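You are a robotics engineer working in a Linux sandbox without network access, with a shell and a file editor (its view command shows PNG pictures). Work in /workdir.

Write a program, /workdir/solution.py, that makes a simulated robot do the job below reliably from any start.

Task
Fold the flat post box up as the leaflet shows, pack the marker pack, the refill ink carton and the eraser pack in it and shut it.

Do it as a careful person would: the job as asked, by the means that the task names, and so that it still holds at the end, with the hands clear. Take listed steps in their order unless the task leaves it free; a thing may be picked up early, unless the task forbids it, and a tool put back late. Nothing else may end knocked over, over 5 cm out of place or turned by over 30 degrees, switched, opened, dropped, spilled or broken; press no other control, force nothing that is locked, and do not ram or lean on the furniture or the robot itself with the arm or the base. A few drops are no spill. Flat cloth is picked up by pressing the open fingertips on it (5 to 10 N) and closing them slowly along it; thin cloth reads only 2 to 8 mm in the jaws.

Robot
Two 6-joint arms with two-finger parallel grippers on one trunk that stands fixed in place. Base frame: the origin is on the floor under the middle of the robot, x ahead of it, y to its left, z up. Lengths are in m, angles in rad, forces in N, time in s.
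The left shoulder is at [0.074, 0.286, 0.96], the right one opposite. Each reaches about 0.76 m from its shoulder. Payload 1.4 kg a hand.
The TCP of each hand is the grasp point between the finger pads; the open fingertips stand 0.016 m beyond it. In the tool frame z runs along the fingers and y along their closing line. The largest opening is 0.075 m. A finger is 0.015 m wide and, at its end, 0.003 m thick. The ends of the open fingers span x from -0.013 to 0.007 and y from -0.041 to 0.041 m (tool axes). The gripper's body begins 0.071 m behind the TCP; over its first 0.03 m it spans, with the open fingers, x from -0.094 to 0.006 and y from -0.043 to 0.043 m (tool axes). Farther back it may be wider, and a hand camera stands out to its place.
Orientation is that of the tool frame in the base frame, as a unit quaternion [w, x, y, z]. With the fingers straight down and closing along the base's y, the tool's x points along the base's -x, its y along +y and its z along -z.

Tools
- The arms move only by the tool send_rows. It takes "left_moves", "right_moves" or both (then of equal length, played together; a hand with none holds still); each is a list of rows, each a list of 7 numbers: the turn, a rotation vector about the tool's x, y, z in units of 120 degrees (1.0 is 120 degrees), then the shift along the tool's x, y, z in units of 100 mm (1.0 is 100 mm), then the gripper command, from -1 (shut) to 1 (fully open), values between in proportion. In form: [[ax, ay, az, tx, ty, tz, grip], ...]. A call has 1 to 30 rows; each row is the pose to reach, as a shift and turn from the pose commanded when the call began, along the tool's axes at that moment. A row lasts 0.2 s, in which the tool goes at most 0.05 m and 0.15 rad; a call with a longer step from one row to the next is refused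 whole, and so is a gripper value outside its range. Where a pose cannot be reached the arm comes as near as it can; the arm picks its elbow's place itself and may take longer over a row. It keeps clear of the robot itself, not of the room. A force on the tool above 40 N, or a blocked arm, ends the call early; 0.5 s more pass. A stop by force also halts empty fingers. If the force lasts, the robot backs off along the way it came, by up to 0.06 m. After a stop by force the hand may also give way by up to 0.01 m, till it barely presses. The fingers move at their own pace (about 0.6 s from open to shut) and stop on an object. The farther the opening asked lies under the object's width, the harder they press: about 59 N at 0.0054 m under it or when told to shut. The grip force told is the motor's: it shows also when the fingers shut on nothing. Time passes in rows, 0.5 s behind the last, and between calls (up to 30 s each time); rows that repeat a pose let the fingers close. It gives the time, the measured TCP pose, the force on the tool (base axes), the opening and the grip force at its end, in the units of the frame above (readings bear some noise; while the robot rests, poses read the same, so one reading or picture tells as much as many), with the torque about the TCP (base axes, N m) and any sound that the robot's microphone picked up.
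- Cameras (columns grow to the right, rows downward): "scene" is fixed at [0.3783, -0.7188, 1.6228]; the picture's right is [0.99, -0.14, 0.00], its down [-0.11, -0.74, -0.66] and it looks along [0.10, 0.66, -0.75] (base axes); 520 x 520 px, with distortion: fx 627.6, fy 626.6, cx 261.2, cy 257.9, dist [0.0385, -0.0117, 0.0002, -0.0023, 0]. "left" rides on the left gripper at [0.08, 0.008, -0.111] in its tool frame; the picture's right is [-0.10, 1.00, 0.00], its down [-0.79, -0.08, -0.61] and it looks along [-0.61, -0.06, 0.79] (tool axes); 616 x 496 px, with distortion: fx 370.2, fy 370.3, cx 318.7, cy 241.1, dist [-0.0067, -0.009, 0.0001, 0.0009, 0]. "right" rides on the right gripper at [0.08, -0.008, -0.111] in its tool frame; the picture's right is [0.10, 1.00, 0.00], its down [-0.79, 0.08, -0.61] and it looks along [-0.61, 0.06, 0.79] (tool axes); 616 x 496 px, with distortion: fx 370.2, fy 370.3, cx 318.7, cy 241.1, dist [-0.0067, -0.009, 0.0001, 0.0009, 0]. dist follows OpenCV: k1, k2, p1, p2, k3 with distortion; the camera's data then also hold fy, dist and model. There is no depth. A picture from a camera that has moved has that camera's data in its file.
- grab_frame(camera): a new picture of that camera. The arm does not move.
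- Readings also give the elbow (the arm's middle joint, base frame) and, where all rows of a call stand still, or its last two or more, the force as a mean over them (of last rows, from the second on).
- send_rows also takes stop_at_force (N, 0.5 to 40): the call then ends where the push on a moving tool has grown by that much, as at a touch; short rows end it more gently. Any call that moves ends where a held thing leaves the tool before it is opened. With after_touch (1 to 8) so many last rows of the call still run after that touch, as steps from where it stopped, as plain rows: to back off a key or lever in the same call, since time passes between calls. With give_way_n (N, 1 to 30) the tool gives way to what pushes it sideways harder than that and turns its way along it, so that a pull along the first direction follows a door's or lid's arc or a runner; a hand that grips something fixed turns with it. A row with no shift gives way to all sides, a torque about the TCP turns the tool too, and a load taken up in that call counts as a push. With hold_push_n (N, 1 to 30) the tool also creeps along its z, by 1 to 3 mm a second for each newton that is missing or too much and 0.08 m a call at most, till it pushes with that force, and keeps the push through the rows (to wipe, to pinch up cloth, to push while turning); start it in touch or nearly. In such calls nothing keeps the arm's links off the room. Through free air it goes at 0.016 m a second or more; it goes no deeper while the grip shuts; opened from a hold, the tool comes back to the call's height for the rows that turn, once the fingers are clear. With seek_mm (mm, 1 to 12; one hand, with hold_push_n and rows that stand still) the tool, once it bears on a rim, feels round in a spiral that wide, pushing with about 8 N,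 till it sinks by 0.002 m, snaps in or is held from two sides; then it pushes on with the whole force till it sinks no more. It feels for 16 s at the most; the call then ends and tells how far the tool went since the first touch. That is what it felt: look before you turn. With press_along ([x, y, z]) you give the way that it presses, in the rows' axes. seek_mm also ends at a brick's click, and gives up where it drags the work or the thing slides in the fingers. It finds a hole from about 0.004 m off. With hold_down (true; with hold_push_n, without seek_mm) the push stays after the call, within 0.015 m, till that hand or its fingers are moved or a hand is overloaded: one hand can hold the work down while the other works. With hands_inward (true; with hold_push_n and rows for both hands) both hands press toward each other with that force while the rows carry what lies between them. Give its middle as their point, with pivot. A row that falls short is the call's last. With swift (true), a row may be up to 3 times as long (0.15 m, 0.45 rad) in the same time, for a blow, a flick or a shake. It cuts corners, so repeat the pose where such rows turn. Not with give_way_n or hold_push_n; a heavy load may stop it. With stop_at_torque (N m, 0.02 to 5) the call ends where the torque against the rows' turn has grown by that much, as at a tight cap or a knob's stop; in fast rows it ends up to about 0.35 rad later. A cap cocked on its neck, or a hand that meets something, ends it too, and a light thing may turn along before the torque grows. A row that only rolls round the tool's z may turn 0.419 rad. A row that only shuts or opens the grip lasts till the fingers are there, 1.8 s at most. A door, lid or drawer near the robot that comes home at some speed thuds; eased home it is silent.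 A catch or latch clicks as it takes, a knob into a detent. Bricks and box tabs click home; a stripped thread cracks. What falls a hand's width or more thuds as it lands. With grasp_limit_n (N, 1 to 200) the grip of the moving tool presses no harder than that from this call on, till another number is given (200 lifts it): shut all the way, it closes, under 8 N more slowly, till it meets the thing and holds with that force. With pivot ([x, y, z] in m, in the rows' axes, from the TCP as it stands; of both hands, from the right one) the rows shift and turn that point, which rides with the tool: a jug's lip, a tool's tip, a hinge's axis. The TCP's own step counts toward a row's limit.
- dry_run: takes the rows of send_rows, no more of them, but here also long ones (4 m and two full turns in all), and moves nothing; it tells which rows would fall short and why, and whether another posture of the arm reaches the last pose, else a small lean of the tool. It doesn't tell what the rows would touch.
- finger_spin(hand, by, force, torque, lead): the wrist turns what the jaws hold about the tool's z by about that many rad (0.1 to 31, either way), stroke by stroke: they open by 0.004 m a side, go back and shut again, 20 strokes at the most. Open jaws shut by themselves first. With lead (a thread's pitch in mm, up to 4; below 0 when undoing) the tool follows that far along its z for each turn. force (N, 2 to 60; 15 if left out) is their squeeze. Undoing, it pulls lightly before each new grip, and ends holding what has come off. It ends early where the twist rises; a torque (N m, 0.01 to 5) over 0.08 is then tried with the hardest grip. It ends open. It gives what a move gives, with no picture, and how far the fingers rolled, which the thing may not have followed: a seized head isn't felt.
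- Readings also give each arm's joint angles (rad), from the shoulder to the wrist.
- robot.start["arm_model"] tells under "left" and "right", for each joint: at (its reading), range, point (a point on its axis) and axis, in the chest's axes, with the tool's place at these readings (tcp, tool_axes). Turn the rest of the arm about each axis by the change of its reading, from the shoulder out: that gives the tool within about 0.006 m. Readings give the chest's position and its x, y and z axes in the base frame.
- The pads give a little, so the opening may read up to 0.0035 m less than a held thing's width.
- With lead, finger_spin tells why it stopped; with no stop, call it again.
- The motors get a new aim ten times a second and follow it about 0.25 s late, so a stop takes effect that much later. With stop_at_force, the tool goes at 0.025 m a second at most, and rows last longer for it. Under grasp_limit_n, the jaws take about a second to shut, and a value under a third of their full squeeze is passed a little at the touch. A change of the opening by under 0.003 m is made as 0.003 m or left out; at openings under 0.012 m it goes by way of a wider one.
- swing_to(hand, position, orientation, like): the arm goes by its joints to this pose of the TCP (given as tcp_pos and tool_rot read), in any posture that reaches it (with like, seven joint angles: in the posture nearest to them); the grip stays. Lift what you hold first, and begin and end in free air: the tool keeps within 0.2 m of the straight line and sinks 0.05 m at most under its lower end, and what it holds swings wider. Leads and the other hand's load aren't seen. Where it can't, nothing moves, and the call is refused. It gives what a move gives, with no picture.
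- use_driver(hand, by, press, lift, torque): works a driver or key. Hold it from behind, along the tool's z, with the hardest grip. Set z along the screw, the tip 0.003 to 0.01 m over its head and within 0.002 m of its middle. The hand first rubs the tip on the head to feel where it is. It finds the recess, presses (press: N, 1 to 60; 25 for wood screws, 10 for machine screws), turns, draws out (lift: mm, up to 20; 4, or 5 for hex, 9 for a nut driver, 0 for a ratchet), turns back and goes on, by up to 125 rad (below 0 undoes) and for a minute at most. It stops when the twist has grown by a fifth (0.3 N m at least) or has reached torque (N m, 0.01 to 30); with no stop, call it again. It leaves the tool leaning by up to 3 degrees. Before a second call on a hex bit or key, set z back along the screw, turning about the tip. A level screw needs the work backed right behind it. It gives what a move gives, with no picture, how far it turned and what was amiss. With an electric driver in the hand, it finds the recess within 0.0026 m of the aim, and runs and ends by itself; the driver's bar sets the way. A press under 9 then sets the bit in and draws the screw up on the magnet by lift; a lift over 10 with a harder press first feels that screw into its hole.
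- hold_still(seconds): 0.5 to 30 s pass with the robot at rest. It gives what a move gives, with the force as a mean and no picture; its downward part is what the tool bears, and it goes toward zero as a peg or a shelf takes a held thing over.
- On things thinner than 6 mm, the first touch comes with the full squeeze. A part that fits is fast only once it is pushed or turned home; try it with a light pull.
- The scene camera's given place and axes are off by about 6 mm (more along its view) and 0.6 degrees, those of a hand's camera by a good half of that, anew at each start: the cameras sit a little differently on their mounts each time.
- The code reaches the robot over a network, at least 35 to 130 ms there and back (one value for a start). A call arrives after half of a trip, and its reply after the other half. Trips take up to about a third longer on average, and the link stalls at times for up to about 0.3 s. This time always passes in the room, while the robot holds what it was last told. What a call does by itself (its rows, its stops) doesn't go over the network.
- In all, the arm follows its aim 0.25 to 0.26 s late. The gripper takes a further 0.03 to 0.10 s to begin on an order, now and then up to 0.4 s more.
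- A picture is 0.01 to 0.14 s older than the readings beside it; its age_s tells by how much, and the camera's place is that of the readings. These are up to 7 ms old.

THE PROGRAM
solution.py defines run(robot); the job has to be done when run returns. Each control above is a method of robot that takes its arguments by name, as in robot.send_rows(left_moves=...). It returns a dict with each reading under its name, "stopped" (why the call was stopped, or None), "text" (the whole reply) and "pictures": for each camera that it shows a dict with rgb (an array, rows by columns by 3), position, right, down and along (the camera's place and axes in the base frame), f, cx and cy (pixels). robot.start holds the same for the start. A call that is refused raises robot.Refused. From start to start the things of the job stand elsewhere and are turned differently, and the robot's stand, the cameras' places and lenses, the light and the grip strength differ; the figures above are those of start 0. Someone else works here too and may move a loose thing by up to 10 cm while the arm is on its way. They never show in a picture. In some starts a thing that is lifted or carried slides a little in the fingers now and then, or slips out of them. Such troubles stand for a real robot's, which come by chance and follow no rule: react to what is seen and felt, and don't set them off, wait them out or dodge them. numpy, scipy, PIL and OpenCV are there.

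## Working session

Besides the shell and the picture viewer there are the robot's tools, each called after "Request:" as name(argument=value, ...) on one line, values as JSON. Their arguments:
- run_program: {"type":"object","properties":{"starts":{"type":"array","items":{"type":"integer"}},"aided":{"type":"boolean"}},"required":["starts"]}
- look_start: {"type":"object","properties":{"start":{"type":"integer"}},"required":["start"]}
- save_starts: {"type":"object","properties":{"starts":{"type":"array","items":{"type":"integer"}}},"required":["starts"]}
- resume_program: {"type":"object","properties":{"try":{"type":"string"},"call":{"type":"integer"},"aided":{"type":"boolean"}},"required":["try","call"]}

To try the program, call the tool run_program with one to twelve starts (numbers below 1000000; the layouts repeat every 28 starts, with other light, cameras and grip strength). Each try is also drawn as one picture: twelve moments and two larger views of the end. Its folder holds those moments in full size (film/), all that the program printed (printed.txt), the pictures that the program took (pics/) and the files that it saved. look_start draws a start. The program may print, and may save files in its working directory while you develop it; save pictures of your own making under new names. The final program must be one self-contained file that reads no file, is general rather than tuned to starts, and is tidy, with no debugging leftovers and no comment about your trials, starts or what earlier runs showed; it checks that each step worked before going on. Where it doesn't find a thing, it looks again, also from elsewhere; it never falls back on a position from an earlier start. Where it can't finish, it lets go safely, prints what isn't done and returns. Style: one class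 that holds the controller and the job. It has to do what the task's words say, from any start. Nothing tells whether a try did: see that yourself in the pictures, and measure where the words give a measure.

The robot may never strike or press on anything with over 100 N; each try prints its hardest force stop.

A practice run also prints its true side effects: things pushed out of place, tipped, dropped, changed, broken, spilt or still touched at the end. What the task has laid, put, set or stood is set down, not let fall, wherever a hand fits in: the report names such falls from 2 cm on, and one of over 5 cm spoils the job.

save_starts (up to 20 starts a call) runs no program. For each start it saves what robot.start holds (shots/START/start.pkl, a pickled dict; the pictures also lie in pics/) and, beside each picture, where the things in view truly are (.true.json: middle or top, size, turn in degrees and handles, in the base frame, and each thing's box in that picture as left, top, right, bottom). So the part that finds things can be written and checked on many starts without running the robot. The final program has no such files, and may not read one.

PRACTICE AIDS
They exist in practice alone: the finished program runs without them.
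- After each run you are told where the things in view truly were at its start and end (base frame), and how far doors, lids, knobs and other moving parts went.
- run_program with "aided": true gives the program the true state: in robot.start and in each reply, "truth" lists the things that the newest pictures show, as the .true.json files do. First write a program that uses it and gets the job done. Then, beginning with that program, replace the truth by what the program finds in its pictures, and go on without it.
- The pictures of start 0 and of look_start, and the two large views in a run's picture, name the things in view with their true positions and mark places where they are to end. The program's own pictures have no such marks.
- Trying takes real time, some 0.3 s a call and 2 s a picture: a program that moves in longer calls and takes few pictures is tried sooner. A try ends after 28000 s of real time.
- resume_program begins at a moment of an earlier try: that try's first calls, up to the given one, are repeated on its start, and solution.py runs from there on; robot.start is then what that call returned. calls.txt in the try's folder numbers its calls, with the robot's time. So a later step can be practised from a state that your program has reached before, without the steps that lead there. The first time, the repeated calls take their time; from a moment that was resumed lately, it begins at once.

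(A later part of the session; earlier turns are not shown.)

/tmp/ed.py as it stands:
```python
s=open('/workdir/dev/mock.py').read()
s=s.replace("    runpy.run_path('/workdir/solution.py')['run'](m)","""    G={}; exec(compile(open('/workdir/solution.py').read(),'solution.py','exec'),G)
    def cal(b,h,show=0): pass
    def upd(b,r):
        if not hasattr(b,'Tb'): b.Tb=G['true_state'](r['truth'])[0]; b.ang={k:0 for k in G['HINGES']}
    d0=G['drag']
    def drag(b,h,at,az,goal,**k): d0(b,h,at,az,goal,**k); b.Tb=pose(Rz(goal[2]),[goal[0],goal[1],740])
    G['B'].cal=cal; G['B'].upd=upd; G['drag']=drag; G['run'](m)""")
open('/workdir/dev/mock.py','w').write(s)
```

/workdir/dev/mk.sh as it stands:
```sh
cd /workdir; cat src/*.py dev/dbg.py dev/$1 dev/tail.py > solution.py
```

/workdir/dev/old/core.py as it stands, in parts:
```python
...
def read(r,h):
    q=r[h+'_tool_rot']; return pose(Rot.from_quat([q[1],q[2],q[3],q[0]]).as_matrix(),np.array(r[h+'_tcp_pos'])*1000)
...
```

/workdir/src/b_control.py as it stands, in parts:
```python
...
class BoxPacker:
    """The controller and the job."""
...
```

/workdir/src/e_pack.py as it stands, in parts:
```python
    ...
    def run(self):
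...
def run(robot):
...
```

```bash
cd /workdir && cat src/d_fold.py; cat dev/dbg.py dev/x.py dev/tail.py
```

```text
    # ------------------------------------------------------------ folding

    def flat_ways(self, name):
        """Ways to raise a side, the front or the back. An edge that lies on the table is prised up first."""
        ways, last = [], LAST.get(name, name)
        for along in {"front": (-20, 20), "back": (-40, 0, 40)}.get(name, (-30, 0, 30)):
            hinge, axis, out, length = hinge_line(name, along)
            flat = apply(self.panel(last), hinge + out * length)[2] < (11 if name in LAST else 18)
            depths = {"front": (50, 70, 90), "back": (45, 65)}.get(name, (125, 150))
            holds = press_holds([hinge + axis * a - out * depth for a in (-20, 0, 20) for depth in depths], 22)
            holds += press_holds([hinge + axis * a - out * depths[0] for a in (-45, 45)], 22, 7)
            holds = holds * (not self.packed) + SIDE_GRIPS * (name in LAST)
            for heading, pitch in product(bearing(axis) + [0, 180], (8, 24, 40)):
                R, strokes = stance(heading, pitch), prising(name, along, stance(heading)) if flat else {}
                if name not in LAST:
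                    strokes.update(list(bending(name, along, R, 50 if flat else self.angle(name)).items())[int(flat):])
                elif not flat:
                    strokes = (lifting if name == "back" else erecting)(along, R, *self.chain(last))
                elif pitch != 24:
                    continue
                ways += [way_of(name, hand, strokes, abs(pitch - 20) / 100 + abs(along) / 200, holds) for hand in SIDE]
        return ways

    def ear_ways(self, name):
        which, end, _ = name.split()
        holds = press_holds(list(product((85, 150, 205) if end == "front" else (-85, -145), (-60, 0, 60))), 10)
        return [way_of(name, hand, swinging(which, end, stance(heading, pitch)), pitch / 50, FRONT_GRIPS if self.clicks >= 2 else holds)
                for hand in SIDE for heading in (0, 180) for pitch in (0, 15)]

    def fold_ear(self, way):
        self.fold(way, [PANELS[way.name][0], way.name], (90, 87), (90, 35), (90, -30))

    def shut_ways(self):
        ways = []
        for hand, along in product(SIDE, (-40, 0, 40)):
            tucks = [way_of("flap", OTHER[hand], tucking(along + aside, stance(heading, pitch)), pitch / 5 + abs(aside) / 2)
                     for aside, heading, pitch in product((-15, 0, 15), (90, -90), (0, 15, 30))]
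            ways += [way_of("lid", hand, shutting(along, stance(heading, pitch), self.angle("back"), self.angle("lid")),
                            pitch / 100 + abs(along) / 40, RIM_PRESSES, tucks) for heading, pitch in product((90, -90), (0, 25))]
        return ways

    def roll_ways(self, name):
        now, ways = (self.angle("front"), self.angle("top") + self.angle("inner")), []
        for hand, side in product(SIDE, (-1, 1)):
            presses = [way_of("top", OTHER[hand], pressing(-60 * side, rot(V, -inward) @ rot(U, lean * side) @ stance(heading)),
                              abs(inward - 8) / 3 + lean / 8)
                       for heading, inward, lean in product(range(0, 360, 45), (0, 12, 25), (0, 20, 40)) if not (lean and heading % 90)]
            ways += [way_of(name, hand, rolling(22 * side, stance(heading, pitch), tilt, *now), pitch / 200 + (22 - tilt) / 25,
                            ROLL_GRIPS, presses) for heading, pitch, tilt in product((90, -90), (0, 20, 40), (22, 0))]
        return ways

    def roll(self, way):
        """One hand doubles the front wall over the ears and keeps it so; the other presses its tabs home."""
        hand, squeeze = way.hand, way.strokes["squeeze"]
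        self.clicks = 0
        over = self.bend(hand, way.strokes["bend"], 45)
        self.extra[hand] *= 0
        self.tell("over", hand, cam=hand)
        over = over and self.bend(hand, way.strokes["roll"], 25, VERTICAL) and self.fingertips(hand)[2] < 48
        self.extra[hand] *= 0
        self.tell("roll", hand, cam=hand)
        for lower in (0, 5, 8):
            if over and self.opening(hand) > 12 and self.fingertips(hand)[0] > -70:
                self.work(hand, [(pose(p=-lower * UP) @ T, effort) for T, effort in squeeze], 8)
                self.tell("squeeze", hand, cam=hand)
        if (np.abs(self.fingertips(hand)[::2] - (-58, 16)) < (18, 15)).all() and 5.5 < self.opening(hand) < 14:
            self.let_go()
            for shift in (-3, -8, 2, -12, 6):
                if self.clicks < 2 and 5 < self.opening(hand) < 14:
                    self.press_tabs(way, shift)
        self.retreat(hand, 75)
        self.settle(hand)
        if self.clicks >= 2:
            self.expect_folds(0.4, top=(83, 1), inner=(97, 1), **dict.fromkeys(LOCKED, 90))
            self.expect_place()
            self.look(hand)
        else:
            outcomes = (52, 40, 55), (52, 10, 15), (89, 80, 98)
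            self.refind(*(dict(zip(("front", "top", "inner"), angles)) for angles in outcomes))

    def shut(self):
        """One hand brings the lid over; the other holds the box, then tucks the flap in."""
        for _ in range(6):
            if self.chain("lid").sum() < 150:
                with suppress(RuntimeError):
                    self.fold_lid(6)
            way = self.prepare(self.shut_ways())
            self.log(self.n, "== shut")
            tuck = self.bring_lid_over(way.hand, way.strokes) and self.catch_flap(way)
            self.move({way.hand: way.strokes["leave"]}, 9)
            if tuck and self.tuck_flap(way, tuck) and self.is_shut():
                return
            self.guesses = [lid_guess(*angles) for angles in ((*SPRUNG, DOWN[1]) if tuck else SPRUNG[1:])]
            self.refind(*self.guesses)
        raise RuntimeError("the lid does not stay shut")

    def chain(self, name):
        """The angles of the hinges that carry a panel."""
        return self.state[FOLDS][CARRIED[NAMES.index(name)]]

    def wing_ways(self, name):
        holds = BASE_PRESSES * (not self.packed) + FRONT_GRIPS
        return [way_of(name, hand, pulling(name, 5, stance(flip, pitch), *self.chain(name)), pitch / 100, holds)
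                for hand, flip, pitch in product(SIDE, (0, 180), (5, 22, 38))]

    def fold_wing(self, way):
        self.fold(way, ["back", "lid", way.name], (8, 12, (94, 2)), (8, 12, (50, 9)))

    def repeat(self, names, ways_for, act, done):
        """Works on these things till each is done. Each further try prefers another way and is judged
        more leniently, and after three tries the box is moved."""
        tried, last = {name: [] for name in names}, None
        while todo := [name for name in names if not done(name, 2 * max(len(tried[name]) - 1, 0))]:
            if max(len(tried[name]) for name in todo) >= 9:
                raise RuntimeError("failed with the " + " and the ".join(todo))
            options = [[way._replace(cost=way.cost + tried[name].count(i) / 2) for i, way in enumerate(ways_for(name))]
                       for name in todo]
            if last in todo and len(tried[last]) % 3 == 0:
                self.hands_off()
                self.relocate(options[todo.index(last)], (), away=True)
            way = self.prepare(sum(options, []), options if len(todo) > 1 else ())
            last = way.name
            tried[last] += [i for ways in options for i, option in enumerate(ways) if option is way]
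            self.log(self.n, "==", way.name)
            act(way)
        self.guesses = ()

    def beyond(self, least, hinge=None):
        return lambda name, slack: self.angle(hinge or name) > least - slack

    def fold_walls(self):
        self.repeat([which + " side" for which in SIDE], self.flat_ways, self.fold_side, self.beyond(80))
        self.repeat([name for name in NAMES if "ear" in name], self.ear_ways, self.fold_ear, self.beyond(76))
        self.repeat(["front"], self.flat_ways, self.fold_end, self.beyond(35))
        self.repeat(["inner"], self.roll_ways, self.roll, lambda *_: self.clicks >= 2)

    def fold_lid(self, slack=0):
        """A lid that has been pressed down once is laid back, so that it resists the tucking again."""
        self.repeat(["back"], self.flat_ways, self.fold_end,
                    lambda _, more: self.angle("flap") > 42 - slack - more and self.angle("lid") < 46 + more)
        self.repeat(WINGS, self.wing_ways, self.fold_wing, self.beyond(84 - slack))

    def bring_lid_over(self, hand, strokes):
        """Leaves the hand bearing straight down on the lid, as any other push would slide the box once that is let go."""
        self.work(hand, strokes["enter"] + strokes["raise"], 8)
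        self.bend(hand, strokes["bend"], 30)
        self.reading = self.robot.hold_still(seconds=6)
        self.tell("half", hand, self.helper)
        self.extra[hand] *= 0
        through = self.work(hand, strokes["slide"], 6) and self.insist(hand, 1, 14)
        self.tell("slide", hand)
        T = self.tool(hand)
        self.joints[hand], self.lag[hand], self.extra[hand] = self.read_joints(hand), np.zeros(6), np.zeros(6)
        return through and self.work(hand, [(T, aim(T[:3, :3], UP, 0, (-1, 0, -4))[1])])

    def tuck_flap(self, way, tuck):
        """Returns whether the fingers end up on a lid that is down."""
        hand, strokes, T = tuck.hand, tuck.strokes, way.strokes["fence"][-1][0]
        self.helper, self.hold = way.hand, Hold(tuple(apply(T, TIP * UP)), T[:3, :3], 18, OPEN, OPEN)
        self.move({way.hand: way.strokes["fence"]}, 9)
        self.tell("fence", way.hand, hand)
        # If the flap's edge lands on the front wall, the finger lets it rise and turns it farther in.
        turn, down = strokes["bend"][1:3], strokes["bend"][3:]
        for path in [strokes["bend"]] + [[(pose(p=(more, 0, 2 + more)) @ T, effort) for T, effort in turn] + down for more in (4, 8)]:
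            home = self.bend(hand, path, 25, VERTICAL, 5) and self.fingertips(hand)[2] < 64
            self.tell("tuck", hand)
            self.extra[hand] *= 0
            if home:
                break
        if home:
            self.work(hand, strokes["hop"], 8)
            self.tell("hop", hand)
            self.work(hand, strokes["press"], 5)
            self.insist(hand, 2, 20, VERTICAL)
            self.tell("home", hand)
            home = bool(38 < self.fingertips(hand)[2] < 55)
        self.reading = self.robot.hold_still(seconds=20 if home else 0.5)
        self.work(hand, strokes["release"][0 if home else -1:])
        self.settle(hand)
        return home

    def fold(self, way, hinges, *outcomes):
        """Does a step and looks which outcome it had, if any; the first one is the wanted one."""
        through = self.perform(way.hand, way.strokes)
        self.inspect(way.hand, hinges[-1], *(dict(zip(hinges, angles)) for angles in (*outcomes, ())[::1 if through else -1]))
        if not through:
            self.hands_off()

    def fold_side(self, way):
        ears = [name for name in HINGES if PANELS[name][0] == way.name]
        self.fold(way, [*ears, way.name], (-33, -33, 88), (0, 0, 40))

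    def fold_end(self, way):
        hinges = [hinge for hinge in HINGES if carries(hinge, LAST[way.name])]
        if "prise" in way.strokes:
            way.strokes["release"] = [shifted(way.strokes["prise"][-1], height * UP) for height in (0, 50)]
            self.fold(way, hinges, (10, 10, 5), (35, 25, 5))
        else:
            self.fold(way, hinges, (45, 15, 8) if way.name == "front" else (*np.maximum(self.chain("lid") / 2, 9), 50), self.chain(hinges[-1]) + 10)

    def press_tabs(self, way, shift):
        """The inner half of the wall can sink into its slots whenever the jaws that hold it ease off."""
        hand, presser = way.hand, OTHER[way.hand]
        # The jaws have the wall in their middle, and so tell where it is.
        self.expect_place(4, self.state[PLACE] + self.box[:3, 0] * (self.fingertips(hand)[0] + 58))
        self.expect_folds(4, top=72, inner=108, **dict.fromkeys(LOCKED, 89))
        strokes = self.sequel(way, self.box)[0].strokes
        if not self.approach(presser, strokes, 35, blind=True):
            return
        frame = self.box @ pose(p=shift * U)
        self.move({presser: strokes["land"]}, 6, frame)
        self.tell("land", presser, cam=hand)
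        for waypoint in strokes["press"]:
            if self.clicks < 2 and self.fingertips(presser)[2] > 36 and self.move({presser: [waypoint]}, 6, frame):
                self.set_jaws(hand, 13)
                self.tell("seat", presser, hand, cam=hand)
                if self.clicks < 2:
                    self.set_jaws(hand, 0)
        self.move({presser: [shifted((self.tool(presser), self.effort[presser]), height * UP) for height in (3, 55)]})
        self.settle(presser)

    def catch_flap(self, way):
        """The hand that held the box takes the lid over by its flap. Returns the way in which it does."""
        self.tell("slid", way.hand, self.helper)
        before = self.fingertips(way.hand)
        self.let_go()
        self.expect_place(4, self.state[PLACE] + self.box[:3, :2] @ (self.fingertips(way.hand) - before)[:2] * 1.25)
        self.log("box slid", self.state[PLACE])
        self.expect_folds(3, back=89, lid=44, flap=(self.angle("flap"), 6))  # so that the hand comes from well above
        tuck = self.sequel(way, self.box)[0]
        if not self.approach(tuck.hand, tuck.strokes, guesses=({"lid": (56, 3)}, {"lid": (49, 6)})):
            return None
        back, lid, flap = self.chain("flap")
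        shift = flap_spot(back, min(lid, sum(AJAR[:2]) - back), flap) - flap_spot(*AJAR)
        self.move({tuck.hand: tuck.strokes["touch"]}, 6, self.box @ pose(p=shift))
        self.tell("touch", tuck.hand)
        self.move({tuck.hand: tuck.strokes["catch"]}, 4)
        self.tell("catch", tuck.hand)
        return tuck

    def check_ears(self):
        """A back ear that has been nudged outward would jam the back wall."""
        ears = [which + " back ear" for which in SIDE]
        self.refind(*({ear: (angle, 8) for ear, angle in zip(ears, angles)} for angles in product((88, 60), repeat=2)))
        with suppress(RuntimeError):
            self.repeat(ears, self.ear_ways, self.fold_ear, self.beyond(82))

    def is_shut(self):
        """From behind, a box whose lid has sprung up looks much like a shut one, but it shows its goods."""
        self.hands_off()
        hand = "left" if self.box[1, 3] > 0 else "right"
        self.peer(hand, self.box[:3, 3])
        picture = self.grab(hand)
        if any(self.spot(name, picture) for name in GOODS):
            return False
        self.refind(*(lid_guess(*angles) for angles in (*DOWN, *SPRUNG[:2])))
        return self.chain("lid").sum() > 173


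import pickle, copy, glob, time
np.set_printoptions(precision=1, suppress=True, linewidth=200)
TN={'inner wall':'inner','wall top':'top','front wall':'front','back wall':'back','left lid wing':'left wing','right lid wing':'right wing','lid flap':'flap'}
SH=lambda n:''.join(w[0] for w in n.split()) if ' ' in n else n
def true_state(truth):
    T={TN.get(t['name'][14:],t['name'][14:]):t for t in truth if t['name'].startswith('flat post box')}; ang={k:t['now'] for k,t in T.items() if k in HINGES}
    if '' not in T: return None,ang
    b=T['']; PP=panel_poses([ang.get(h,0) for h in HINGES]); A=[[0,0,1.4]]; Q=[np.array(b['centre'])*1000]
    for k in ang:
        if 'ear' not in k and 'wing' not in k and all(h in ang for h in HINGES if carries(h,k)): A.append(apply(PP[NAMES.index(k)],PANELS[k][1])); Q.append(np.array(T[k]['pivot'])*1000)
    A,Q=np.array(A),np.array(Q); a,q=A-A.mean(0),Q-Q.mean(0); y=np.radians(b['yaw']+90)
    yaw=np.degrees(np.arctan2((a[:,0]*q[:,1]-a[:,1]*q[:,0]).sum()+3000*np.sin(y),(a[:,:2]*q[:,:2]).sum()+3000*np.cos(y))); p=Q.mean(0)-rot(UP,yaw)@A.mean(0); ang['tilt']=b['tilt']
    return np.array([p[0],p[1],yaw]),ang
class Tap:
    """counts calls, keeps the truth"""
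    def __init__(s,robot,b): s.r=robot; s.b=b; s.start=robot.start; s.Refused=getattr(robot,'Refused',KeyError)
    def __getattr__(s,k):
        def f(**a):
            r=getattr(s.r,k)(**a); s.b.n+=1; s.b.took(r)
            ex=[l[:110] for l in r.get('text','').split('\n') if l and (not l.startswith(('left','right','chest','time:')) or 'reach' in l) and 'stops so far' not in l]
            if r.get('stopped') and not ex: ex=[str(r['stopped'])[:100]]
            if k_ok(k) and ex: s.b.log('  ##',s.b.n,ex)
            return r
        k_ok=lambda k:k!='grab_frame'
        return f
class Dev(BoxPacker):
    wordy=False; picture=None; load=(); guesses=(); clicks=0; told={}; cheat=False; quiet=False
    def __init__(s,robot):
        s.n=0; s.tp=None; s.ta={}; s.truth=None; s.f=open('log.txt','w'); s.rec=open('rec.pkl','wb'); s.sf=open('state.pkl','wb'); st=robot.start
        if st['time']>0.5:
            s.robot=Tap(robot,s); s.reading=st
            for f in sorted(glob.glob('/workdir/runs/*/state.pkl'))[::-1]:
                S=[x for x in loadall(f) if 'q' in x and abs(x['time']-st['time'])<8 and max(np.abs(s.read_joints(h)-x['q'][h]).max() for h in SIDE)<.006]
                if S: x=min(S[::-1],key=lambda x:round(abs(x['time']-st['time']),1)); s.__dict__.update(x['vars']); s.n=len([l for l in open(f[:-9]+'calls.txt') if float(l.split()[1])<=st['time']+.01]) if 'pictures' in st else s.n; s.log('resumed',f[14:-10],s.n); s.upgrade(); break
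            else: raise Exception('NO STATE')
        else: BoxPacker.__init__(s,Tap(robot,s))
        s.took(st)
    def upgrade(s):
        if 'extra' not in s.__dict__: s.extra={h:np.zeros(6) for h in SIDE}
        if s.hold is None: s.helper=None
        elif isinstance(s.hold[0],str): s.helper,s.hold=s.hold[0],Hold((*s.hold[1],CARD),s.hold[2],20,0)
    def vars(s): return {k:v for k,v in s.__dict__.items() if k not in('robot','reading','f','rec','sf','truth','picture')}
    def mark(s): pickle.dump(dict(time=s.reading['time'],q={h:s.read_joints(h) for h in SIDE},vars=s.vars()),s.sf); s.sf.flush()
    def log(s,*a): print(*a,file=s.f,flush=True)
    def took(s,r):
        if r.get('truth'):
            s.truth=r['truth']; p,a=true_state(r['truth']); s.ta.update(a); s.fresh=a
            if p is not None: s.tp=p
    def play(s,*a):
        r=BoxPacker.play(s,*a); s.mark(); return r
    def grab(s,camera):
        p=BoxPacker.grab(s,camera); q=dict(p); del q['shown']; q['rgb']=cv2.imencode('.png',p['rgb'])[1]
        pickle.dump(dict(n=s.n,pic=q,truth=s.truth,vars=s.vars(),reading={k:v for k,v in s.reading.items() if k not in('pictures','arm_model','truth')}),s.rec); s.rec.flush(); return p
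    def spot(s,k,p):
        ok=BoxPacker.spot(s,k,p); t=[t for t in s.truth or [] if t['name']==k]; o=[]
        if t:
            P=np.r_[np.array(t[0]['centre'][:2])*1000,t[0]['yaw']]; q=apply(inv(on_table(*s.tp)),np.array(t[0]['centre'])*1000)
            if ok: e=s.goods[k]-P; e[2]=wrap(2*e[2])/2; o=[e.round()]
            if np.abs(q).max()<120: o+=['in',q.round(),round(wrap(2*(P[2]-s.tp[2]-90))/2),t[0].get('tilt')]
        s.log(s.n,'spot',k[:6],p['camera'][0],*([] if ok else ['FAILED']),*o); return ok
    def refind(s,*g): s.log(s.n,'REFIND'); BoxPacker.refind(s,*g)
    def look(s,camera,*g,**k):
        sd0=np.sqrt(np.diag(s.doubt))[FOLDS]+[9*bool(g and h in g[0]) for h in HINGES]; s.match=0; ok=BoxPacker.look(s,camera,*g,**k); p=s.picture; sd=np.sqrt(np.diag(s.doubt))[FOLDS]; fr=getattr(s,'fresh',{})
        e=s.state[PLACE]-s.tp if s.truth and s.tp is not None else s.state[PLACE].copy(); e[2]=wrap(e[2])
        txt=' '.join('%s=%.0f%s%s'%(SH(h),s.angle(h),'?' if d>4 else '','(%.0f)'%fr[h] if h in fr else '') for h,d0,d in zip(HINGES,sd0,sd) if d0>4 or abs(s.angle(h)-fr.get(h,s.angle(h)))>5)
        if not s.quiet or not ok or txt or np.abs(e).max()>5 or s.match<.6: s.log(s.n,'look',p['camera'][0],'%.2f'%s.match,'' if ok else 'FAILED',e.round(),txt)
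        if s.cheat:
            for h in HINGES:
                if h in fr and abs(s.angle(h)-fr[h])>4: s.expect(h,fr[h],1)
            if np.abs(e).max()>4: s.expect_place(1,s.tp)
        s.mark(); return ok
    def tell(s,tag='',*hands,cam='scene'):
        if not isinstance(tag,str) and not s.wordy: return
        if tag in('swing','enter','pull','stand','raise','turn','release') or tag=='grip' and s.opening(hands[0])>.8: return
        if cam: s.grab(cam)
        if not s.truth: s.tp=s.state[PLACE].copy()
        o=[]
        for h in hands: o+=[h[0],apply(inv(on_table(*s.tp))@s.box@s.tool(h),[0,0,TIP]),'F',(np.array(s.reading[h+'_force'])@s.box[:3,:3]).round().astype(int),'w%.0f/%.0fN'%(s.opening(h),s.reading[h+'_grip_force'])]
        s.log(s.n,tag,*o,s.tp.round(),' '.join('%s=%.0f'%(SH(k),v) for k,v in s.ta.items() if abs(v-s.told.get(k,0))>1.5)); s.told=dict(s.ta)
def loadall(f):
    out=[]; f=open(f,'rb')
    while 1:
        try: out.append(pickle.load(f))
        except Exception: return out
def begin(robot):
    b=Dev(robot); b.quiet=True
    global print
    print=lambda *a,**k: builtins.print(*a,**k) if k else b.log(*a)
    return b
def stage(b,names,ways,do):
    names=list(names)
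    while names:
        W=[ways(n) for n in names]; name,hand,st=b.prepare(sum(W,[]),W); b.log(b.n,'==',name); do(name,hand,st); names.remove(name)
def steps(b,h,tag,path,cam='scene',each=False):
    for p in ([[w] for w in path] if each else [path]): b.move({h:p}); b.tell(tag,h,cam=cam)
import builtins, traceback
Hold.__module__='builtins'; builtins.Hold=Hold
def run(robot):
    b=begin(robot)
    if b.n: Dev.survey=lambda s:0
    b.run()

_run=run
def run(robot):
    try: _run(robot)
    except Exception as e:
        with open('log.txt','a') as f: print('CRASH',repr(e)[:300],[(t.name,t.lineno) for t in traceback.extract_tb(e.__traceback__)][-5:],file=f)
```

```bash
cd /workdir && cp -r src bak/src16 && cat dev/ed.py && python - <<'E'
import re
def split(f):
    s=open(f).read()
    return s
def methods(s):
    # returns head, dict name->text (class-level methods), tail
    parts=re.split(r'(?m)^(?=    def |    # -----|def run)',s)
    return parts
def reorder(files,out):
    M={}
    for f in files:
        for p in methods(open(f).read()):
            m=re.match(r'    def (\w+)',p)
            if m: M[m[1]]=p.rstrip('\n')+'\n'
    for f,order in out.items():
        t=''
        for k in order:
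            if k.startswith('#'): t+='\n    # '+'-'*60+' '+k[1:]+'\n'
            else: t+='\n'+M.pop(k)
        open(f,'w').write(t)
    assert not M,M.keys()
reorder(['src/c_vision.py','src/c_zplan.py','src/d_fold.py','src/e_pack.py'],{
'src/c_vision.py':['#seeing the box','grab','camera_pose','measure_mount','unhidden','features','rough_fit','fit','look','peer','refind','inspect',
  '#seeing the table and the goods','top_view','card_seen','find_blank','map_table','survey','lying','spot','seek','off_grasp'],
'src/c_zplan.py':['#choosing how and where','ease','leeway','rate','sequel','best_way','footing','handles','relocate','carry','approach','prepare',
  '#working on the box','fingertips','work','bend','bearing_down','perform','retreat','let_go','hands_off','repeat','beyond','chain','fold'],
'src/d_fold.py':['#folding','flat_ways','fold_side','fold_end','ear_ways','fold_ear','roll_ways','roll','press_tabs','fold_walls','wing_ways','fold_wing','fold_lid','check_ears'],
'src/e_pack.py':['#packing','best_pick','fetch','pack_ways','pick','holds','put_in','inside','pack','pack_goods',
  '#shutting','shut_ways','bring_lid_over','catch_flap','tuck_flap','is_shut','shut','#the job','stand_clear','run']})
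open('src/e_pack.py','a').write('\n\ndef run(robot):\n    BoxPacker(robot).run()\n')
E
tail -50 src/e_pack.py; sh dev/mk.sh x.py && (time sh dev/mockall.sh 1 3)
```

```text
def sub(f,*pairs):
    f='/workdir/'+f; s=open(f).read()
    for a,b in zip(pairs[::2],pairs[1::2]):
        assert a in s,(f,a); s=s.replace(a,b)
    open(f,'w').write(s)
def put(f,text):
    """replaces (or appends) the functions/methods defined in text"""
    import re
    f='/workdir/'+f; s=open(f).read(); text=text.strip('\n')+'\n'; ind=re.match(' *',text).group()
    for part in re.split(r'(?m)^(?=%sdef )'%ind,text)[1:]:
        name=re.match(r' *def (\w+)',part).group(1); part=part.rstrip('\n')+'\n'; gap='\n' if ind else '\n\n'
        m=re.search(r'(?m)^%sdef %s\(.*\n(?:\n*%s .*\n)*'%(ind,name,ind),s)
        s=s[:m.start()]+part+s[m.end():] if m else s.rstrip('\n')+'\n'+gap+part+gap
    open(f,'w').write(s)
def drop(f,*names):
    import re
    f='/workdir/'+f; s=open(f).read()
    for name in names:
        m=re.search(r'(?m)^( *)def %s\(.*\n(?:\n*\1 .*\n)*\n*'%name,s); s=s[:m.start()]+s[m.end():]
    open(f,'w').write(s)
        self.peer(hand, self.box[:3, 3])
        picture = self.grab(hand)
        if any(self.spot(name, picture) for name in GOODS):
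            return False
        self.refind(*(lid_guess(*angles) for angles in (*DOWN, *SPRUNG[:2])))
        return self.chain("lid").sum() > 173

    def shut(self):
        """One hand brings the lid over; the other holds the box, then tucks the flap in."""
        for _ in range(6):
            if self.chain("lid").sum() < 150:
                with suppress(RuntimeError):
                    self.fold_lid(6)
            way = self.prepare(self.shut_ways())
            self.log(self.n, "== shut")
            tuck = self.bring_lid_over(way.hand, way.strokes) and self.catch_flap(way)
            self.move({way.hand: way.strokes["leave"]}, 9)
            if tuck and self.tuck_flap(way, tuck) and self.is_shut():
                return
            self.guesses = [lid_guess(*angles) for angles in ((*SPRUNG, DOWN[1]) if tuck else SPRUNG[1:])]
            self.refind(*self.guesses)
        raise RuntimeError("the lid does not stay shut")

    # ------------------------------------------------------------ the job

    def stand_clear(self):
        for hand in SIDE:
            if hand != self.helper and self.fingertips(hand)[2] < 55:
                self.retreat(hand)
        self.hands_off()
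        for hand in [*SIDE] * 2:
            self.park(hand)

    def run(self):
        steps = {"finding the flat box": self.survey, "folding the walls": self.fold_walls,
                 "folding the lid's flap and wings": self.fold_lid, "checking the back ears": self.check_ears,
                 "packing the goods": self.pack_goods, "shutting the box": self.shut}
        try:
            for what in list(steps):
                steps[what]()
                del steps[what]
            print("The box is folded, packed and shut.")
        except (RuntimeError, self.robot.Refused) as trouble:
            print(f"Stopped: {trouble}. Not done: {', '.join(steps)}.")
        finally:
            self.stand_clear()


def run(robot):
    BoxPacker(robot).run()
1: c13  | 3: c7  | 
real	2m2.587s
user	2m58.332s
sys	0m6.487s
```

Request:
run_program(starts=[42,43,44,45,46,47,48,49], aided=true)

```text
start 42: the program ran to its end; ended at 1513 s after 584 calls; force stops 0; side effects: none; picture: runs/107_start42/film.png
truly, at the start (base frame, m): flat post box middle [0.337, 0.191, 0.741], turned -59.0 degrees; marker pack middle [0.34, -0.036, 0.758], turned 30.0 degrees; flat post box inside top [0.338, 0.192, 0.743], turned -59.0 degrees; refill ink carton middle [0.362, -0.12, 0.76], turned 23.0 degrees; eraser pack middle [0.427, -0.177, 0.757], turned 35.0 degrees; flat post box front wall middle [0.263, 0.147, 0.741], turned to -0.0 degrees (shut 90.0, open 0.0); flat post box right front ear middle [0.321, 0.047, 0.741], turned to -0.0 degrees (shut 90.0, open 0.0); flat post box wall top middle [0.239, 0.133, 0.741], turned to -0.0 degrees (shut 90.0, open 0.0); flat post box right side middle [0.396, 0.092, 0.741], turned to 0.0 degrees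 (shut 90.0, open 0.0); flat post box inner wall middle [0.216, 0.12, 0.741], turned to -0.0 degrees (shut 90.0, open 0.0); flat post box back wall middle [0.41, 0.235, 0.741], turned to -0.0 degrees (shut 90.0, open 0.0); flat post box right back ear middle [0.469, 0.136, 0.741], turned to 0.0 degrees (shut 90.0, open 0.0); flat post box left front ear middle [0.202, 0.246, 0.741], turned to -0.0 degrees (shut 90.0, open 0.0); flat post box left side middle [0.277, 0.291, 0.741], turned to 0.0 degrees (shut 90.0, open 0.0); goods work board middle [0.38, -0.111, 0.744], turned 28.0 degrees; flat post box left back ear middle [0.351, 0.334, 0.741], turned to 0.0 degrees (shut 90.0, open 0.0)
truly, at the end (base frame, m): flat post box left back ear middle [0.294, 0.171, 0.765], turned to 89.5 degrees (shut 90.0, open 0.0); flat post box back wall middle [0.358, 0.177, 0.766], turned to 87.6 degrees (shut 90.0, open 0.0)
truly, parts that move: flat post box front wall turns from 90 (shut) to 0 (open) degrees: -0 at the start, -0.2 to 90.7 on the way, 89.5 at the end; flat post box right front ear turns from 90 (shut) to 0 (open) degrees: -0 at the start, -14.6 to 163 on the way, 89.6 at the end; flat post box wall top turns from 90 (shut) to 0 (open) degrees: -0 at the start, -0.1 to 98.1 on the way, 80 at the end; flat post box right side turns from 90 (shut) to 0 (open) degrees: 0 at the start, 0 to 141.5 on the way, 89.8 at the end; flat post box inner wall turns from 90 (shut) to 0 (open) degrees: -0 at the start, -7.2 to 109.5 on the way, 99.1 at the end; flat post box back wall turns from 90 (shut) to 0 (open) degrees: -0 at the start, -1.1 to 90.6 on the way, 87.6 at the end; flat post box right back ear turns from 90 (shut) to 0 (open) degrees: 0 at the start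, -14.6 to 145.1 on the way, 89.4 at the end; flat post box left front ear turns from 90 (shut) to 0 (open) degrees: -0 at the start, -75.7 to 147.9 on the way, 89.6 at the end

start 43: the program ran to its end; ended at 1404 s after 555 calls; force stops 0; side effects: none; picture: runs/107_start43/film.png
truly, at the start (base frame, m): flat post box middle [0.28, 0.124, 0.741], turned -96.0 degrees; marker pack middle [0.427, -0.238, 0.758], turned -178.0 degrees; flat post box inside top [0.281, 0.124, 0.743], turned -96.0 degrees; refill ink carton middle [0.447, -0.153, 0.76], turned 175.0 degrees; eraser pack middle [0.417, -0.073, 0.757], turned -173.0 degrees; goods work board middle [0.427, -0.153, 0.744], turned -180.0 degrees; flat post box right side middle [0.268, 0.009, 0.741], turned to 0.0 degrees (shut 90.0, open 0.0); flat post box front wall middle [0.194, 0.133, 0.741], turned to -0.0 degrees (shut 90.0, open 0.0); flat post box right front ear middle [0.181, 0.018, 0.741], turned to -0.0 degrees (shut 90.0, open 0.0); flat post box back wall middle [0.365, 0.115, 0.741], turned to -0.0 degrees (shut 90.0, open 0.0); flat post box right back ear middle [0.352, 0.0, 0.741], turned to 0.0 degrees (shut 90.0, open 0.0); flat post box left side middle [0.292, 0.239, 0.741], turned to 0.0 degrees (shut 90.0, open 0.0); flat post box lid middle [0.445, 0.107, 0.741], turned to -0.0 degrees (shut 90.0, open 0.0); flat post box right lid wing middle [0.437, 0.002, 0.741], turned to 0.0 degrees (shut 90.0, open 0.0); flat post box left front ear middle [0.205, 0.248, 0.741], turned to -0.0 degrees (shut 90.0, open 0.0); flat post box left back ear middle [0.377, 0.23, 0.741], turned to 0.0 degrees (shut 90.0, open 0.0)
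truly, at the end (base frame, m): flat post box middle [0.459, 0.085, 0.741], turned 13.0 degrees; flat post box inside top [0.458, 0.086, 0.743], turned 13.0 degrees
truly, parts that move: flat post box right side turns from 90 (shut) to 0 (open) degrees: 0 at the start, 0 to 141.3 on the way, 90.8 at the end; flat post box front wall turns from 90 (shut) to 0 (open) degrees: -0 at the start, -0.5 to 91.2 on the way, 89.4 at the end; flat post box right front ear turns from 90 (shut) to 0 (open) degrees: -0 at the start, -14.1 to 162.1 on the way, 89.6 at the end; flat post box back wall turns from 90 (shut) to 0 (open) degrees: -0 at the start, -3.5 to 90.6 on the way, 87.6 at the end; flat post box right back ear turns from 90 (shut) to 0 (open) degrees: 0 at the start, -14.1 to 151.4 on the way, 89.5 at the end; flat post box left side turns from 90 (shut) to 0 (open) degrees: 0 at the start, 0 to 159.2 on the way, 89.8 at the end; flat post box lid turns from 90 (shut) to 0 (open) degrees: -0 at the start, -2.1 to 95.8 on the way, 95.7 at the end; flat post box right lid wing turns from 90 (shut) to 0 (open) degrees: 0 at the start, 0 to 172 on the way, 94.6 at the end

start 44: the program ran to its end; ended at 1347 s after 559 calls; force stops 0; side effects: none; picture: runs/107_start44/film.png
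truly, at the start (base frame, m): flat post box middle [0.43, 0.135, 0.741], turned -73.0 degrees; marker pack middle [0.504, -0.255, 0.758], turned 151.0 degrees; flat post box inside top [0.431, 0.135, 0.743], turned -73.0 degrees; refill ink carton middle [0.565, -0.192, 0.76], turned 144.0 degrees; eraser pack middle [0.58, -0.108, 0.757], turned 156.0 degrees; flat post box wall top middle [0.321, 0.103, 0.741], turned to -0.0 degrees (shut 90.0, open 0.0); flat post box inner wall middle [0.295, 0.095, 0.741], turned to -0.0 degrees (shut 90.0, open 0.0); flat post box front wall middle [0.347, 0.11, 0.741], turned to -0.0 degrees (shut 90.0, open 0.0); flat post box left front ear middle [0.313, 0.221, 0.741], turned to -0.0 degrees (shut 90.0, open 0.0); flat post box right front ear middle [0.379, -0.001, 0.741], turned to -0.0 degrees (shut 90.0, open 0.0); flat post box left side middle [0.397, 0.246, 0.741], turned to 0.0 degrees (shut 90.0, open 0.0); flat post box right side middle [0.463, 0.024, 0.741], turned to 0.0 degrees (shut 90.0, open 0.0); goods work board middle [0.548, -0.182, 0.744], turned 149.0 degrees; flat post box back wall middle [0.512, 0.159, 0.741], turned to -0.0 degrees (shut 90.0, open 0.0); flat post box left back ear middle [0.478, 0.27, 0.741], turned to 0.0 degrees (shut 90.0, open 0.0); flat post box right back ear middle [0.544, 0.048, 0.741], turned to 0.0 degrees (shut 90.0, open 0.0)
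truly, at the end (base frame, m): flat post box middle [0.5, 0.068, 0.741], turned 28.0 degrees; flat post box inside top [0.499, 0.07, 0.743], turned 28.0 degrees
truly, parts that move: flat post box wall top turns from 90 (shut) to 0 (open) degrees: -0 at the start, -0.1 to 97.4 on the way, 80.3 at the end; flat post box inner wall turns from 90 (shut) to 0 (open) degrees: -0 at the start, -0 to 106.8 on the way, 98.7 at the end; flat post box front wall turns from 90 (shut) to 0 (open) degrees: -0 at the start, -0.5 to 91.5 on the way, 89.5 at the end; flat post box left front ear turns from 90 (shut) to 0 (open) degrees: -0 at the start, -75 to 153.2 on the way, 89.6 at the end; flat post box right front ear turns from 90 (shut) to 0 (open) degrees: -0 at the start, -29.4 to 161.7 on the way, 89.6 at the end; flat post box left side turns from 90 (shut) to 0 (open) degrees: 0 at the start, 0 to 159.8 on the way, 90 at the end; flat post box right side turns from 90 (shut) to 0 (open) degrees: 0 at the start, 0 to 147.2 on the way, 89.8 at the end; flat post box back wall turns from 90 (shut) to 0 (open) degrees: -0 at the start, -1.6 to 90.6 on the way, 87.6 at the end

start 45: the program ran to its end; ended at 2070 s after 867 calls; force stops 1, the hardest at 40 N; side effects: goods board was pushed out of place; picture: runs/107_start45/film.png
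truly, at the start (base frame, m): flat post box middle [0.445, 0.265, 0.741], turned 20.0 degrees; marker pack middle [0.58, -0.141, 0.758], turned -110.0 degrees; flat post box inside top [0.445, 0.266, 0.743], turned 20.0 degrees; refill ink carton middle [0.508, -0.091, 0.76], turned -117.0 degrees; eraser pack middle [0.423, -0.09, 0.757], turned -105.0 degrees; flat post box left side middle [0.337, 0.226, 0.741], turned to 0.0 degrees (shut 90.0, open 0.0); flat post box left front ear middle [0.366, 0.143, 0.741], turned to -0.0 degrees (shut 90.0, open 0.0); flat post box left back ear middle [0.308, 0.306, 0.741], turned to 0.0 degrees (shut 90.0, open 0.0); flat post box front wall middle [0.474, 0.184, 0.741], turned to -0.0 degrees (shut 90.0, open 0.0); flat post box wall top middle [0.484, 0.158, 0.741], turned to -0.0 degrees (shut 90.0, open 0.0); flat post box left lid wing middle [0.29, 0.389, 0.741], turned to 0.0 degrees (shut 90.0, open 0.0); flat post box inner wall middle [0.493, 0.133, 0.741], turned to -0.0 degrees (shut 90.0, open 0.0); flat post box back wall middle [0.417, 0.345, 0.741], turned to -0.0 degrees (shut 90.0, open 0.0); flat post box lid middle [0.389, 0.421, 0.741], turned to -0.0 degrees (shut 90.0, open 0.0); flat post box right side middle [0.554, 0.304, 0.741], turned to 0.0 degrees (shut 90.0, open 0.0); flat post box right front ear middle [0.584, 0.221, 0.741], turned to -0.0 degrees (shut 90.0, open 0.0)
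truly, at the end (base frame, m): flat post box middle [0.388, -0.11, 0.741], turned 17.0 degrees; marker pack middle [0.379, -0.102, 0.752], turned -163.0 degrees; flat post box inside top [0.387, -0.109, 0.743], turned 17.0 degrees; refill ink carton middle [0.357, -0.146, 0.754], turned 16.0 degrees; eraser pack middle [0.431, -0.126, 0.751], turned 17.0 degrees; flat post box wall top middle [0.404, -0.167, 0.79], turned to 79.7 degrees (shut 90.0, open 0.0); flat post box front wall middle [0.405, -0.17, 0.766], turned to 89.5 degrees (shut 90.0, open 0.0); flat post box inner wall middle [0.403, -0.163, 0.767], turned to 99.3 degrees (shut 90.0, open 0.0); flat post box left side middle [0.3, -0.136, 0.766], turned to 89.6 degrees (shut 90.0, open 0.0)
truly, parts that move: flat post box left side turns from 90 (shut) to 0 (open) degrees: 0 at the start, 0 to 159.3 on the way, 89.6 at the end; flat post box left front ear turns from 90 (shut) to 0 (open) degrees: -0 at the start, -73.3 to 154.7 on the way, 89.6 at the end; flat post box left back ear turns from 90 (shut) to 0 (open) degrees: 0 at the start, -73.3 to 162.7 on the way, 92.5 at the end; flat post box front wall turns from 90 (shut) to 0 (open) degrees: -0 at the start, -2.7 to 90.8 on the way, 89.5 at the end; flat post box wall top turns from 90 (shut) to 0 (open) degrees: -0 at the start, -0.1 to 97.4 on the way, 79.7 at the end; flat post box left lid wing turns from 90 (shut) to 0 (open) degrees: 0 at the start, 0 to 172 on the way, 95 at the end; flat post box inner wall turns from 90 (shut) to 0 (open) degrees: -0 at the start, -0 to 107.7 on the way, 99.3 at the end; flat post box back wall turns from 90 (shut) to 0 (open) degrees: -0 at the start, -3.3 to 91.4 on the way, 45.6 at the end

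start 46: the program ran to its end; ended at 1256 s after 557 calls; force stops 0; side effects: none; picture: runs/107_start46/film.png
truly, at the start (base frame, m): flat post box middle [0.444, 0.151, 0.741], turned -106.0 degrees; marker pack middle [0.45, -0.158, 0.758], turned 37.0 degrees; flat post box inside top [0.446, 0.151, 0.743], turned -106.0 degrees; refill ink carton middle [0.483, -0.239, 0.76], turned 30.0 degrees; eraser pack middle [0.553, -0.287, 0.757], turned 42.0 degrees; flat post box right front ear middle [0.328, 0.064, 0.741], turned to -0.0 degrees (shut 90.0, open 0.0); flat post box wall top middle [0.335, 0.182, 0.741], turned to -0.0 degrees (shut 90.0, open 0.0); flat post box front wall middle [0.361, 0.175, 0.741], turned to -0.0 degrees (shut 90.0, open 0.0); flat post box inner wall middle [0.309, 0.19, 0.741], turned to -0.0 degrees (shut 90.0, open 0.0); flat post box right side middle [0.412, 0.04, 0.741], turned to 0.0 degrees (shut 90.0, open 0.0); flat post box right back ear middle [0.494, 0.017, 0.741], turned to 0.0 degrees (shut 90.0, open 0.0); flat post box left front ear middle [0.392, 0.286, 0.741], turned to -0.0 degrees (shut 90.0, open 0.0); flat post box back wall middle [0.526, 0.128, 0.741], turned to -0.0 degrees (shut 90.0, open 0.0); flat post box left side middle [0.476, 0.263, 0.741], turned to 0.0 degrees (shut 90.0, open 0.0); flat post box left back ear middle [0.558, 0.239, 0.741], turned to 0.0 degrees (shut 90.0, open 0.0); flat post box right lid wing middle [0.578, 0.004, 0.741], turned to 0.0 degrees (shut 90.0, open 0.0)
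truly, at the end (base frame, m): flat post box middle [0.465, 0.035, 0.741], turned 19.0 degrees; flat post box inside top [0.464, 0.036, 0.743], turned 19.0 degrees; goods work board middle [0.475, -0.239, 0.744], turned 43.0 degrees
truly, parts that move: flat post box right front ear turns from 90 (shut) to 0 (open) degrees: -0 at the start, -31.7 to 161.3 on the way, 89.6 at the end; flat post box wall top turns from 90 (shut) to 0 (open) degrees: -0 at the start, -0.1 to 98 on the way, 78.8 at the end; flat post box front wall turns from 90 (shut) to 0 (open) degrees: -0 at the start, -1.2 to 90.6 on the way, 89.5 at the end; flat post box inner wall turns from 90 (shut) to 0 (open) degrees: -0 at the start, -0 to 111 on the way, 100.2 at the end; flat post box right side turns from 90 (shut) to 0 (open) degrees: 0 at the start, 0 to 147.7 on the way, 89.8 at the end; flat post box right back ear turns from 90 (shut) to 0 (open) degrees: 0 at the start, -31.6 to 155.1 on the way, 89.4 at the end; flat post box left front ear turns from 90 (shut) to 0 (open) degrees: -0 at the start, -76.4 to 160.9 on the way, 89.6 at the end; flat post box back wall turns from 90 (shut) to 0 (open) degrees: -0 at the start, -3.9 to 90.6 on the way, 87.6 at the end

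start 47: the program ran to its end; ended at 1475 s after 579 calls; force stops 0; side effects: goods board was pushed out of place; picture: runs/107_start47/film.png
truly, at the start (base frame, m): flat post box middle [0.343, 0.117, 0.741], turned -79.0 degrees; marker pack middle [0.497, -0.094, 0.758], turned -15.0 degrees; flat post box inside top [0.344, 0.118, 0.743], turned -79.0 degrees; refill ink carton middle [0.453, -0.169, 0.76], turned -22.0 degrees; eraser pack middle [0.457, -0.254, 0.757], turned -10.0 degrees; flat post box back wall middle [0.427, 0.133, 0.741], turned to -0.0 degrees (shut 90.0, open 0.0); flat post box left side middle [0.321, 0.231, 0.741], turned to 0.0 degrees (shut 90.0, open 0.0); flat post box left back ear middle [0.405, 0.247, 0.741], turned to 0.0 degrees (shut 90.0, open 0.0); flat post box front wall middle [0.258, 0.101, 0.741], turned to -0.0 degrees (shut 90.0, open 0.0); flat post box left front ear middle [0.235, 0.214, 0.741], turned to -0.0 degrees (shut 90.0, open 0.0); flat post box lid middle [0.506, 0.148, 0.741], turned to -0.0 degrees (shut 90.0, open 0.0); flat post box wall top middle [0.231, 0.096, 0.741], turned to -0.0 degrees (shut 90.0, open 0.0); flat post box left lid wing middle [0.489, 0.252, 0.741], turned to 0.0 degrees (shut 90.0, open 0.0); flat post box right side middle [0.364, 0.004, 0.741], turned to 0.0 degrees (shut 90.0, open 0.0); flat post box right back ear middle [0.448, 0.02, 0.741], turned to 0.0 degrees (shut 90.0, open 0.0); flat post box inner wall middle [0.205, 0.091, 0.741], turned to -0.0 degrees (shut 90.0, open 0.0)
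truly, at the end (base frame, m): flat post box inside top [0.337, 0.066, 0.743], turned -39.0 degrees; goods work board middle [0.448, -0.221, 0.744], turned -2.0 degrees; flat post box left back ear middle [0.322, 0.151, 0.766], turned to 89.4 degrees (shut 90.0, open 0.0)
truly, parts that move: flat post box back wall turns from 90 (shut) to 0 (open) degrees: -0 at the start, -2.2 to 90.6 on the way, 87.6 at the end; flat post box left side turns from 90 (shut) to 0 (open) degrees: 0 at the start, 0 to 159.8 on the way, 89.8 at the end; flat post box left back ear turns from 90 (shut) to 0 (open) degrees: 0 at the start, -74.9 to 162.5 on the way, 89.4 at the end; flat post box front wall turns from 90 (shut) to 0 (open) degrees: -0 at the start, -1.1 to 91.3 on the way, 89.5 at the end; flat post box left front ear turns from 90 (shut) to 0 (open) degrees: -0 at the start, -74.9 to 149.9 on the way, 89.6 at the end; flat post box lid turns from 90 (shut) to 0 (open) degrees: -0 at the start, -0 to 95.8 on the way, 95.7 at the end; flat post box wall top turns from 90 (shut) to 0 (open) degrees: -0 at the start, -0.1 to 96.7 on the way, 80.5 at the end; flat post box left lid wing turns from 90 (shut) to 0 (open) degrees: 0 at the start, 0 to 172 on the way, 93.2 at the end

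start 48: the program ran to its end; ended at 1296 s after 520 calls; force stops 0; side effects: none; picture: runs/107_start48/film.png
truly, at the start (base frame, m): flat post box middle [0.441, 0.228, 0.741], turned 9.0 degrees; marker pack middle [0.444, -0.106, 0.758], turned -14.0 degrees; flat post box inside top [0.441, 0.23, 0.743], turned 9.0 degrees; refill ink carton middle [0.402, -0.182, 0.76], turned -21.0 degrees; eraser pack middle [0.41, -0.268, 0.757], turned -9.0 degrees; flat post box left side middle [0.327, 0.209, 0.741], turned to 0.0 degrees (shut 90.0, open 0.0); flat post box left front ear middle [0.342, 0.123, 0.741], turned to -0.0 degrees (shut 90.0, open 0.0); flat post box front wall middle [0.455, 0.143, 0.741], turned to -0.0 degrees (shut 90.0, open 0.0); flat post box left back ear middle [0.314, 0.293, 0.741], turned to 0.0 degrees (shut 90.0, open 0.0); flat post box wall top middle [0.46, 0.116, 0.741], turned to -0.0 degrees (shut 90.0, open 0.0); flat post box inner wall middle [0.464, 0.09, 0.741], turned to -0.0 degrees (shut 90.0, open 0.0); flat post box back wall middle [0.427, 0.313, 0.741], turned to -0.0 degrees (shut 90.0, open 0.0); goods work board middle [0.421, -0.188, 0.744], turned -16.0 degrees; flat post box left lid wing middle [0.311, 0.378, 0.741], turned to 0.0 degrees (shut 90.0, open 0.0); flat post box right side middle [0.556, 0.247, 0.741], turned to 0.0 degrees (shut 90.0, open 0.0); flat post box right front ear middle [0.57, 0.161, 0.741], turned to -0.0 degrees (shut 90.0, open 0.0)
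truly, at the end (base frame, m): goods work board middle [0.421, -0.188, 0.744], turned -16.0 degrees
truly, parts that move: flat post box left side turns from 90 (shut) to 0 (open) degrees: 0 at the start, 0 to 160.2 on the way, 90.3 at the end; flat post box left front ear turns from 90 (shut) to 0 (open) degrees: -0 at the start, -76.4 to 157.5 on the way, 89.6 at the end; flat post box front wall turns from 90 (shut) to 0 (open) degrees: -0 at the start, -2.1 to 90.6 on the way, 89.4 at the end; flat post box left back ear turns from 90 (shut) to 0 (open) degrees: 0 at the start, -76.4 to 163 on the way, 89.4 at the end; flat post box wall top turns from 90 (shut) to 0 (open) degrees: -0 at the start, -0.1 to 97.2 on the way, 87.9 at the end; flat post box inner wall turns from 90 (shut) to 0 (open) degrees: -0 at the start, -0 to 110.7 on the way, 91.3 at the end; flat post box back wall turns from 90 (shut) to 0 (open) degrees: -0 at the start, -1.5 to 90.6 on the way, 87.6 at the end; flat post box left lid wing turns from 90 (shut) to 0 (open) degrees: 0 at the start, 0 to 172 on the way, 93.4 at the end

start 49: the program ran to its end; ended at 1540 s after 608 calls; force stops 0; side effects: none; picture: runs/107_start49/film.png
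truly, at the start (base frame, m): flat post box middle [0.452, 0.276, 0.741], turned -82.0 degrees; marker pack middle [0.333, -0.051, 0.758], turned 105.0 degrees; flat post box inside top [0.454, 0.276, 0.743], turned -82.0 degrees; refill ink carton middle [0.42, -0.051, 0.76], turned 98.0 degrees; eraser pack middle [0.492, -0.005, 0.757], turned 110.0 degrees; flat post box inner wall middle [0.313, 0.257, 0.741], turned to -0.0 degrees (shut 90.0, open 0.0); flat post box wall top middle [0.34, 0.261, 0.741], turned to -0.0 degrees (shut 90.0, open 0.0); flat post box front wall middle [0.367, 0.265, 0.741], turned to -0.0 degrees (shut 90.0, open 0.0); flat post box right front ear middle [0.381, 0.15, 0.741], turned to -0.0 degrees (shut 90.0, open 0.0); flat post box right side middle [0.468, 0.162, 0.741], turned to 0.0 degrees (shut 90.0, open 0.0); flat post box left front ear middle [0.35, 0.379, 0.741], turned to -0.0 degrees (shut 90.0, open 0.0); flat post box left side middle [0.436, 0.391, 0.741], turned to 0.0 degrees (shut 90.0, open 0.0); flat post box back wall middle [0.537, 0.288, 0.741], turned to -0.0 degrees (shut 90.0, open 0.0); flat post box right back ear middle [0.552, 0.173, 0.741], turned to 0.0 degrees (shut 90.0, open 0.0); goods work board middle [0.416, -0.032, 0.744], turned 103.0 degrees; flat post box left back ear middle [0.521, 0.402, 0.741], turned to 0.0 degrees (shut 90.0, open 0.0)
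truly, at the end (base frame, m): flat post box middle [0.365, 0.127, 0.741], turned 10.0 degrees; flat post box inside top [0.365, 0.128, 0.743], turned 10.0 degrees; flat post box back wall middle [0.355, 0.188, 0.766], turned to 87.6 degrees (shut 90.0, open 0.0); flat post box left back ear middle [0.292, 0.174, 0.766], turned to 89.4 degrees (shut 90.0, open 0.0)
truly, parts that move: flat post box inner wall turns from 90 (shut) to 0 (open) degrees: -0 at the start, -2.2 to 110.7 on the way, 97.2 at the end; flat post box wall top turns from 90 (shut) to 0 (open) degrees: -0 at the start, -0.1 to 98.7 on the way, 81.9 at the end; flat post box front wall turns from 90 (shut) to 0 (open) degrees: -0 at the start, -1.9 to 90.6 on the way, 89.5 at the end; flat post box right front ear turns from 90 (shut) to 0 (open) degrees: -0 at the start, -61.9 to 161.6 on the way, 89.6 at the end; flat post box right side turns from 90 (shut) to 0 (open) degrees: 0 at the start, 0 to 156.3 on the way, 90.6 at the end; flat post box left front ear turns from 90 (shut) to 0 (open) degrees: -0 at the start, -76.4 to 147.9 on the way, 89.6 at the end; flat post box left side turns from 90 (shut) to 0 (open) degrees: 0 at the start, 0 to 160.2 on the way, 89.8 at the end; flat post box back wall turns from 90 (shut) to 0 (open) degrees: -0 at the start, -1.8 to 90.6 on the way, 87.6 at the end
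```

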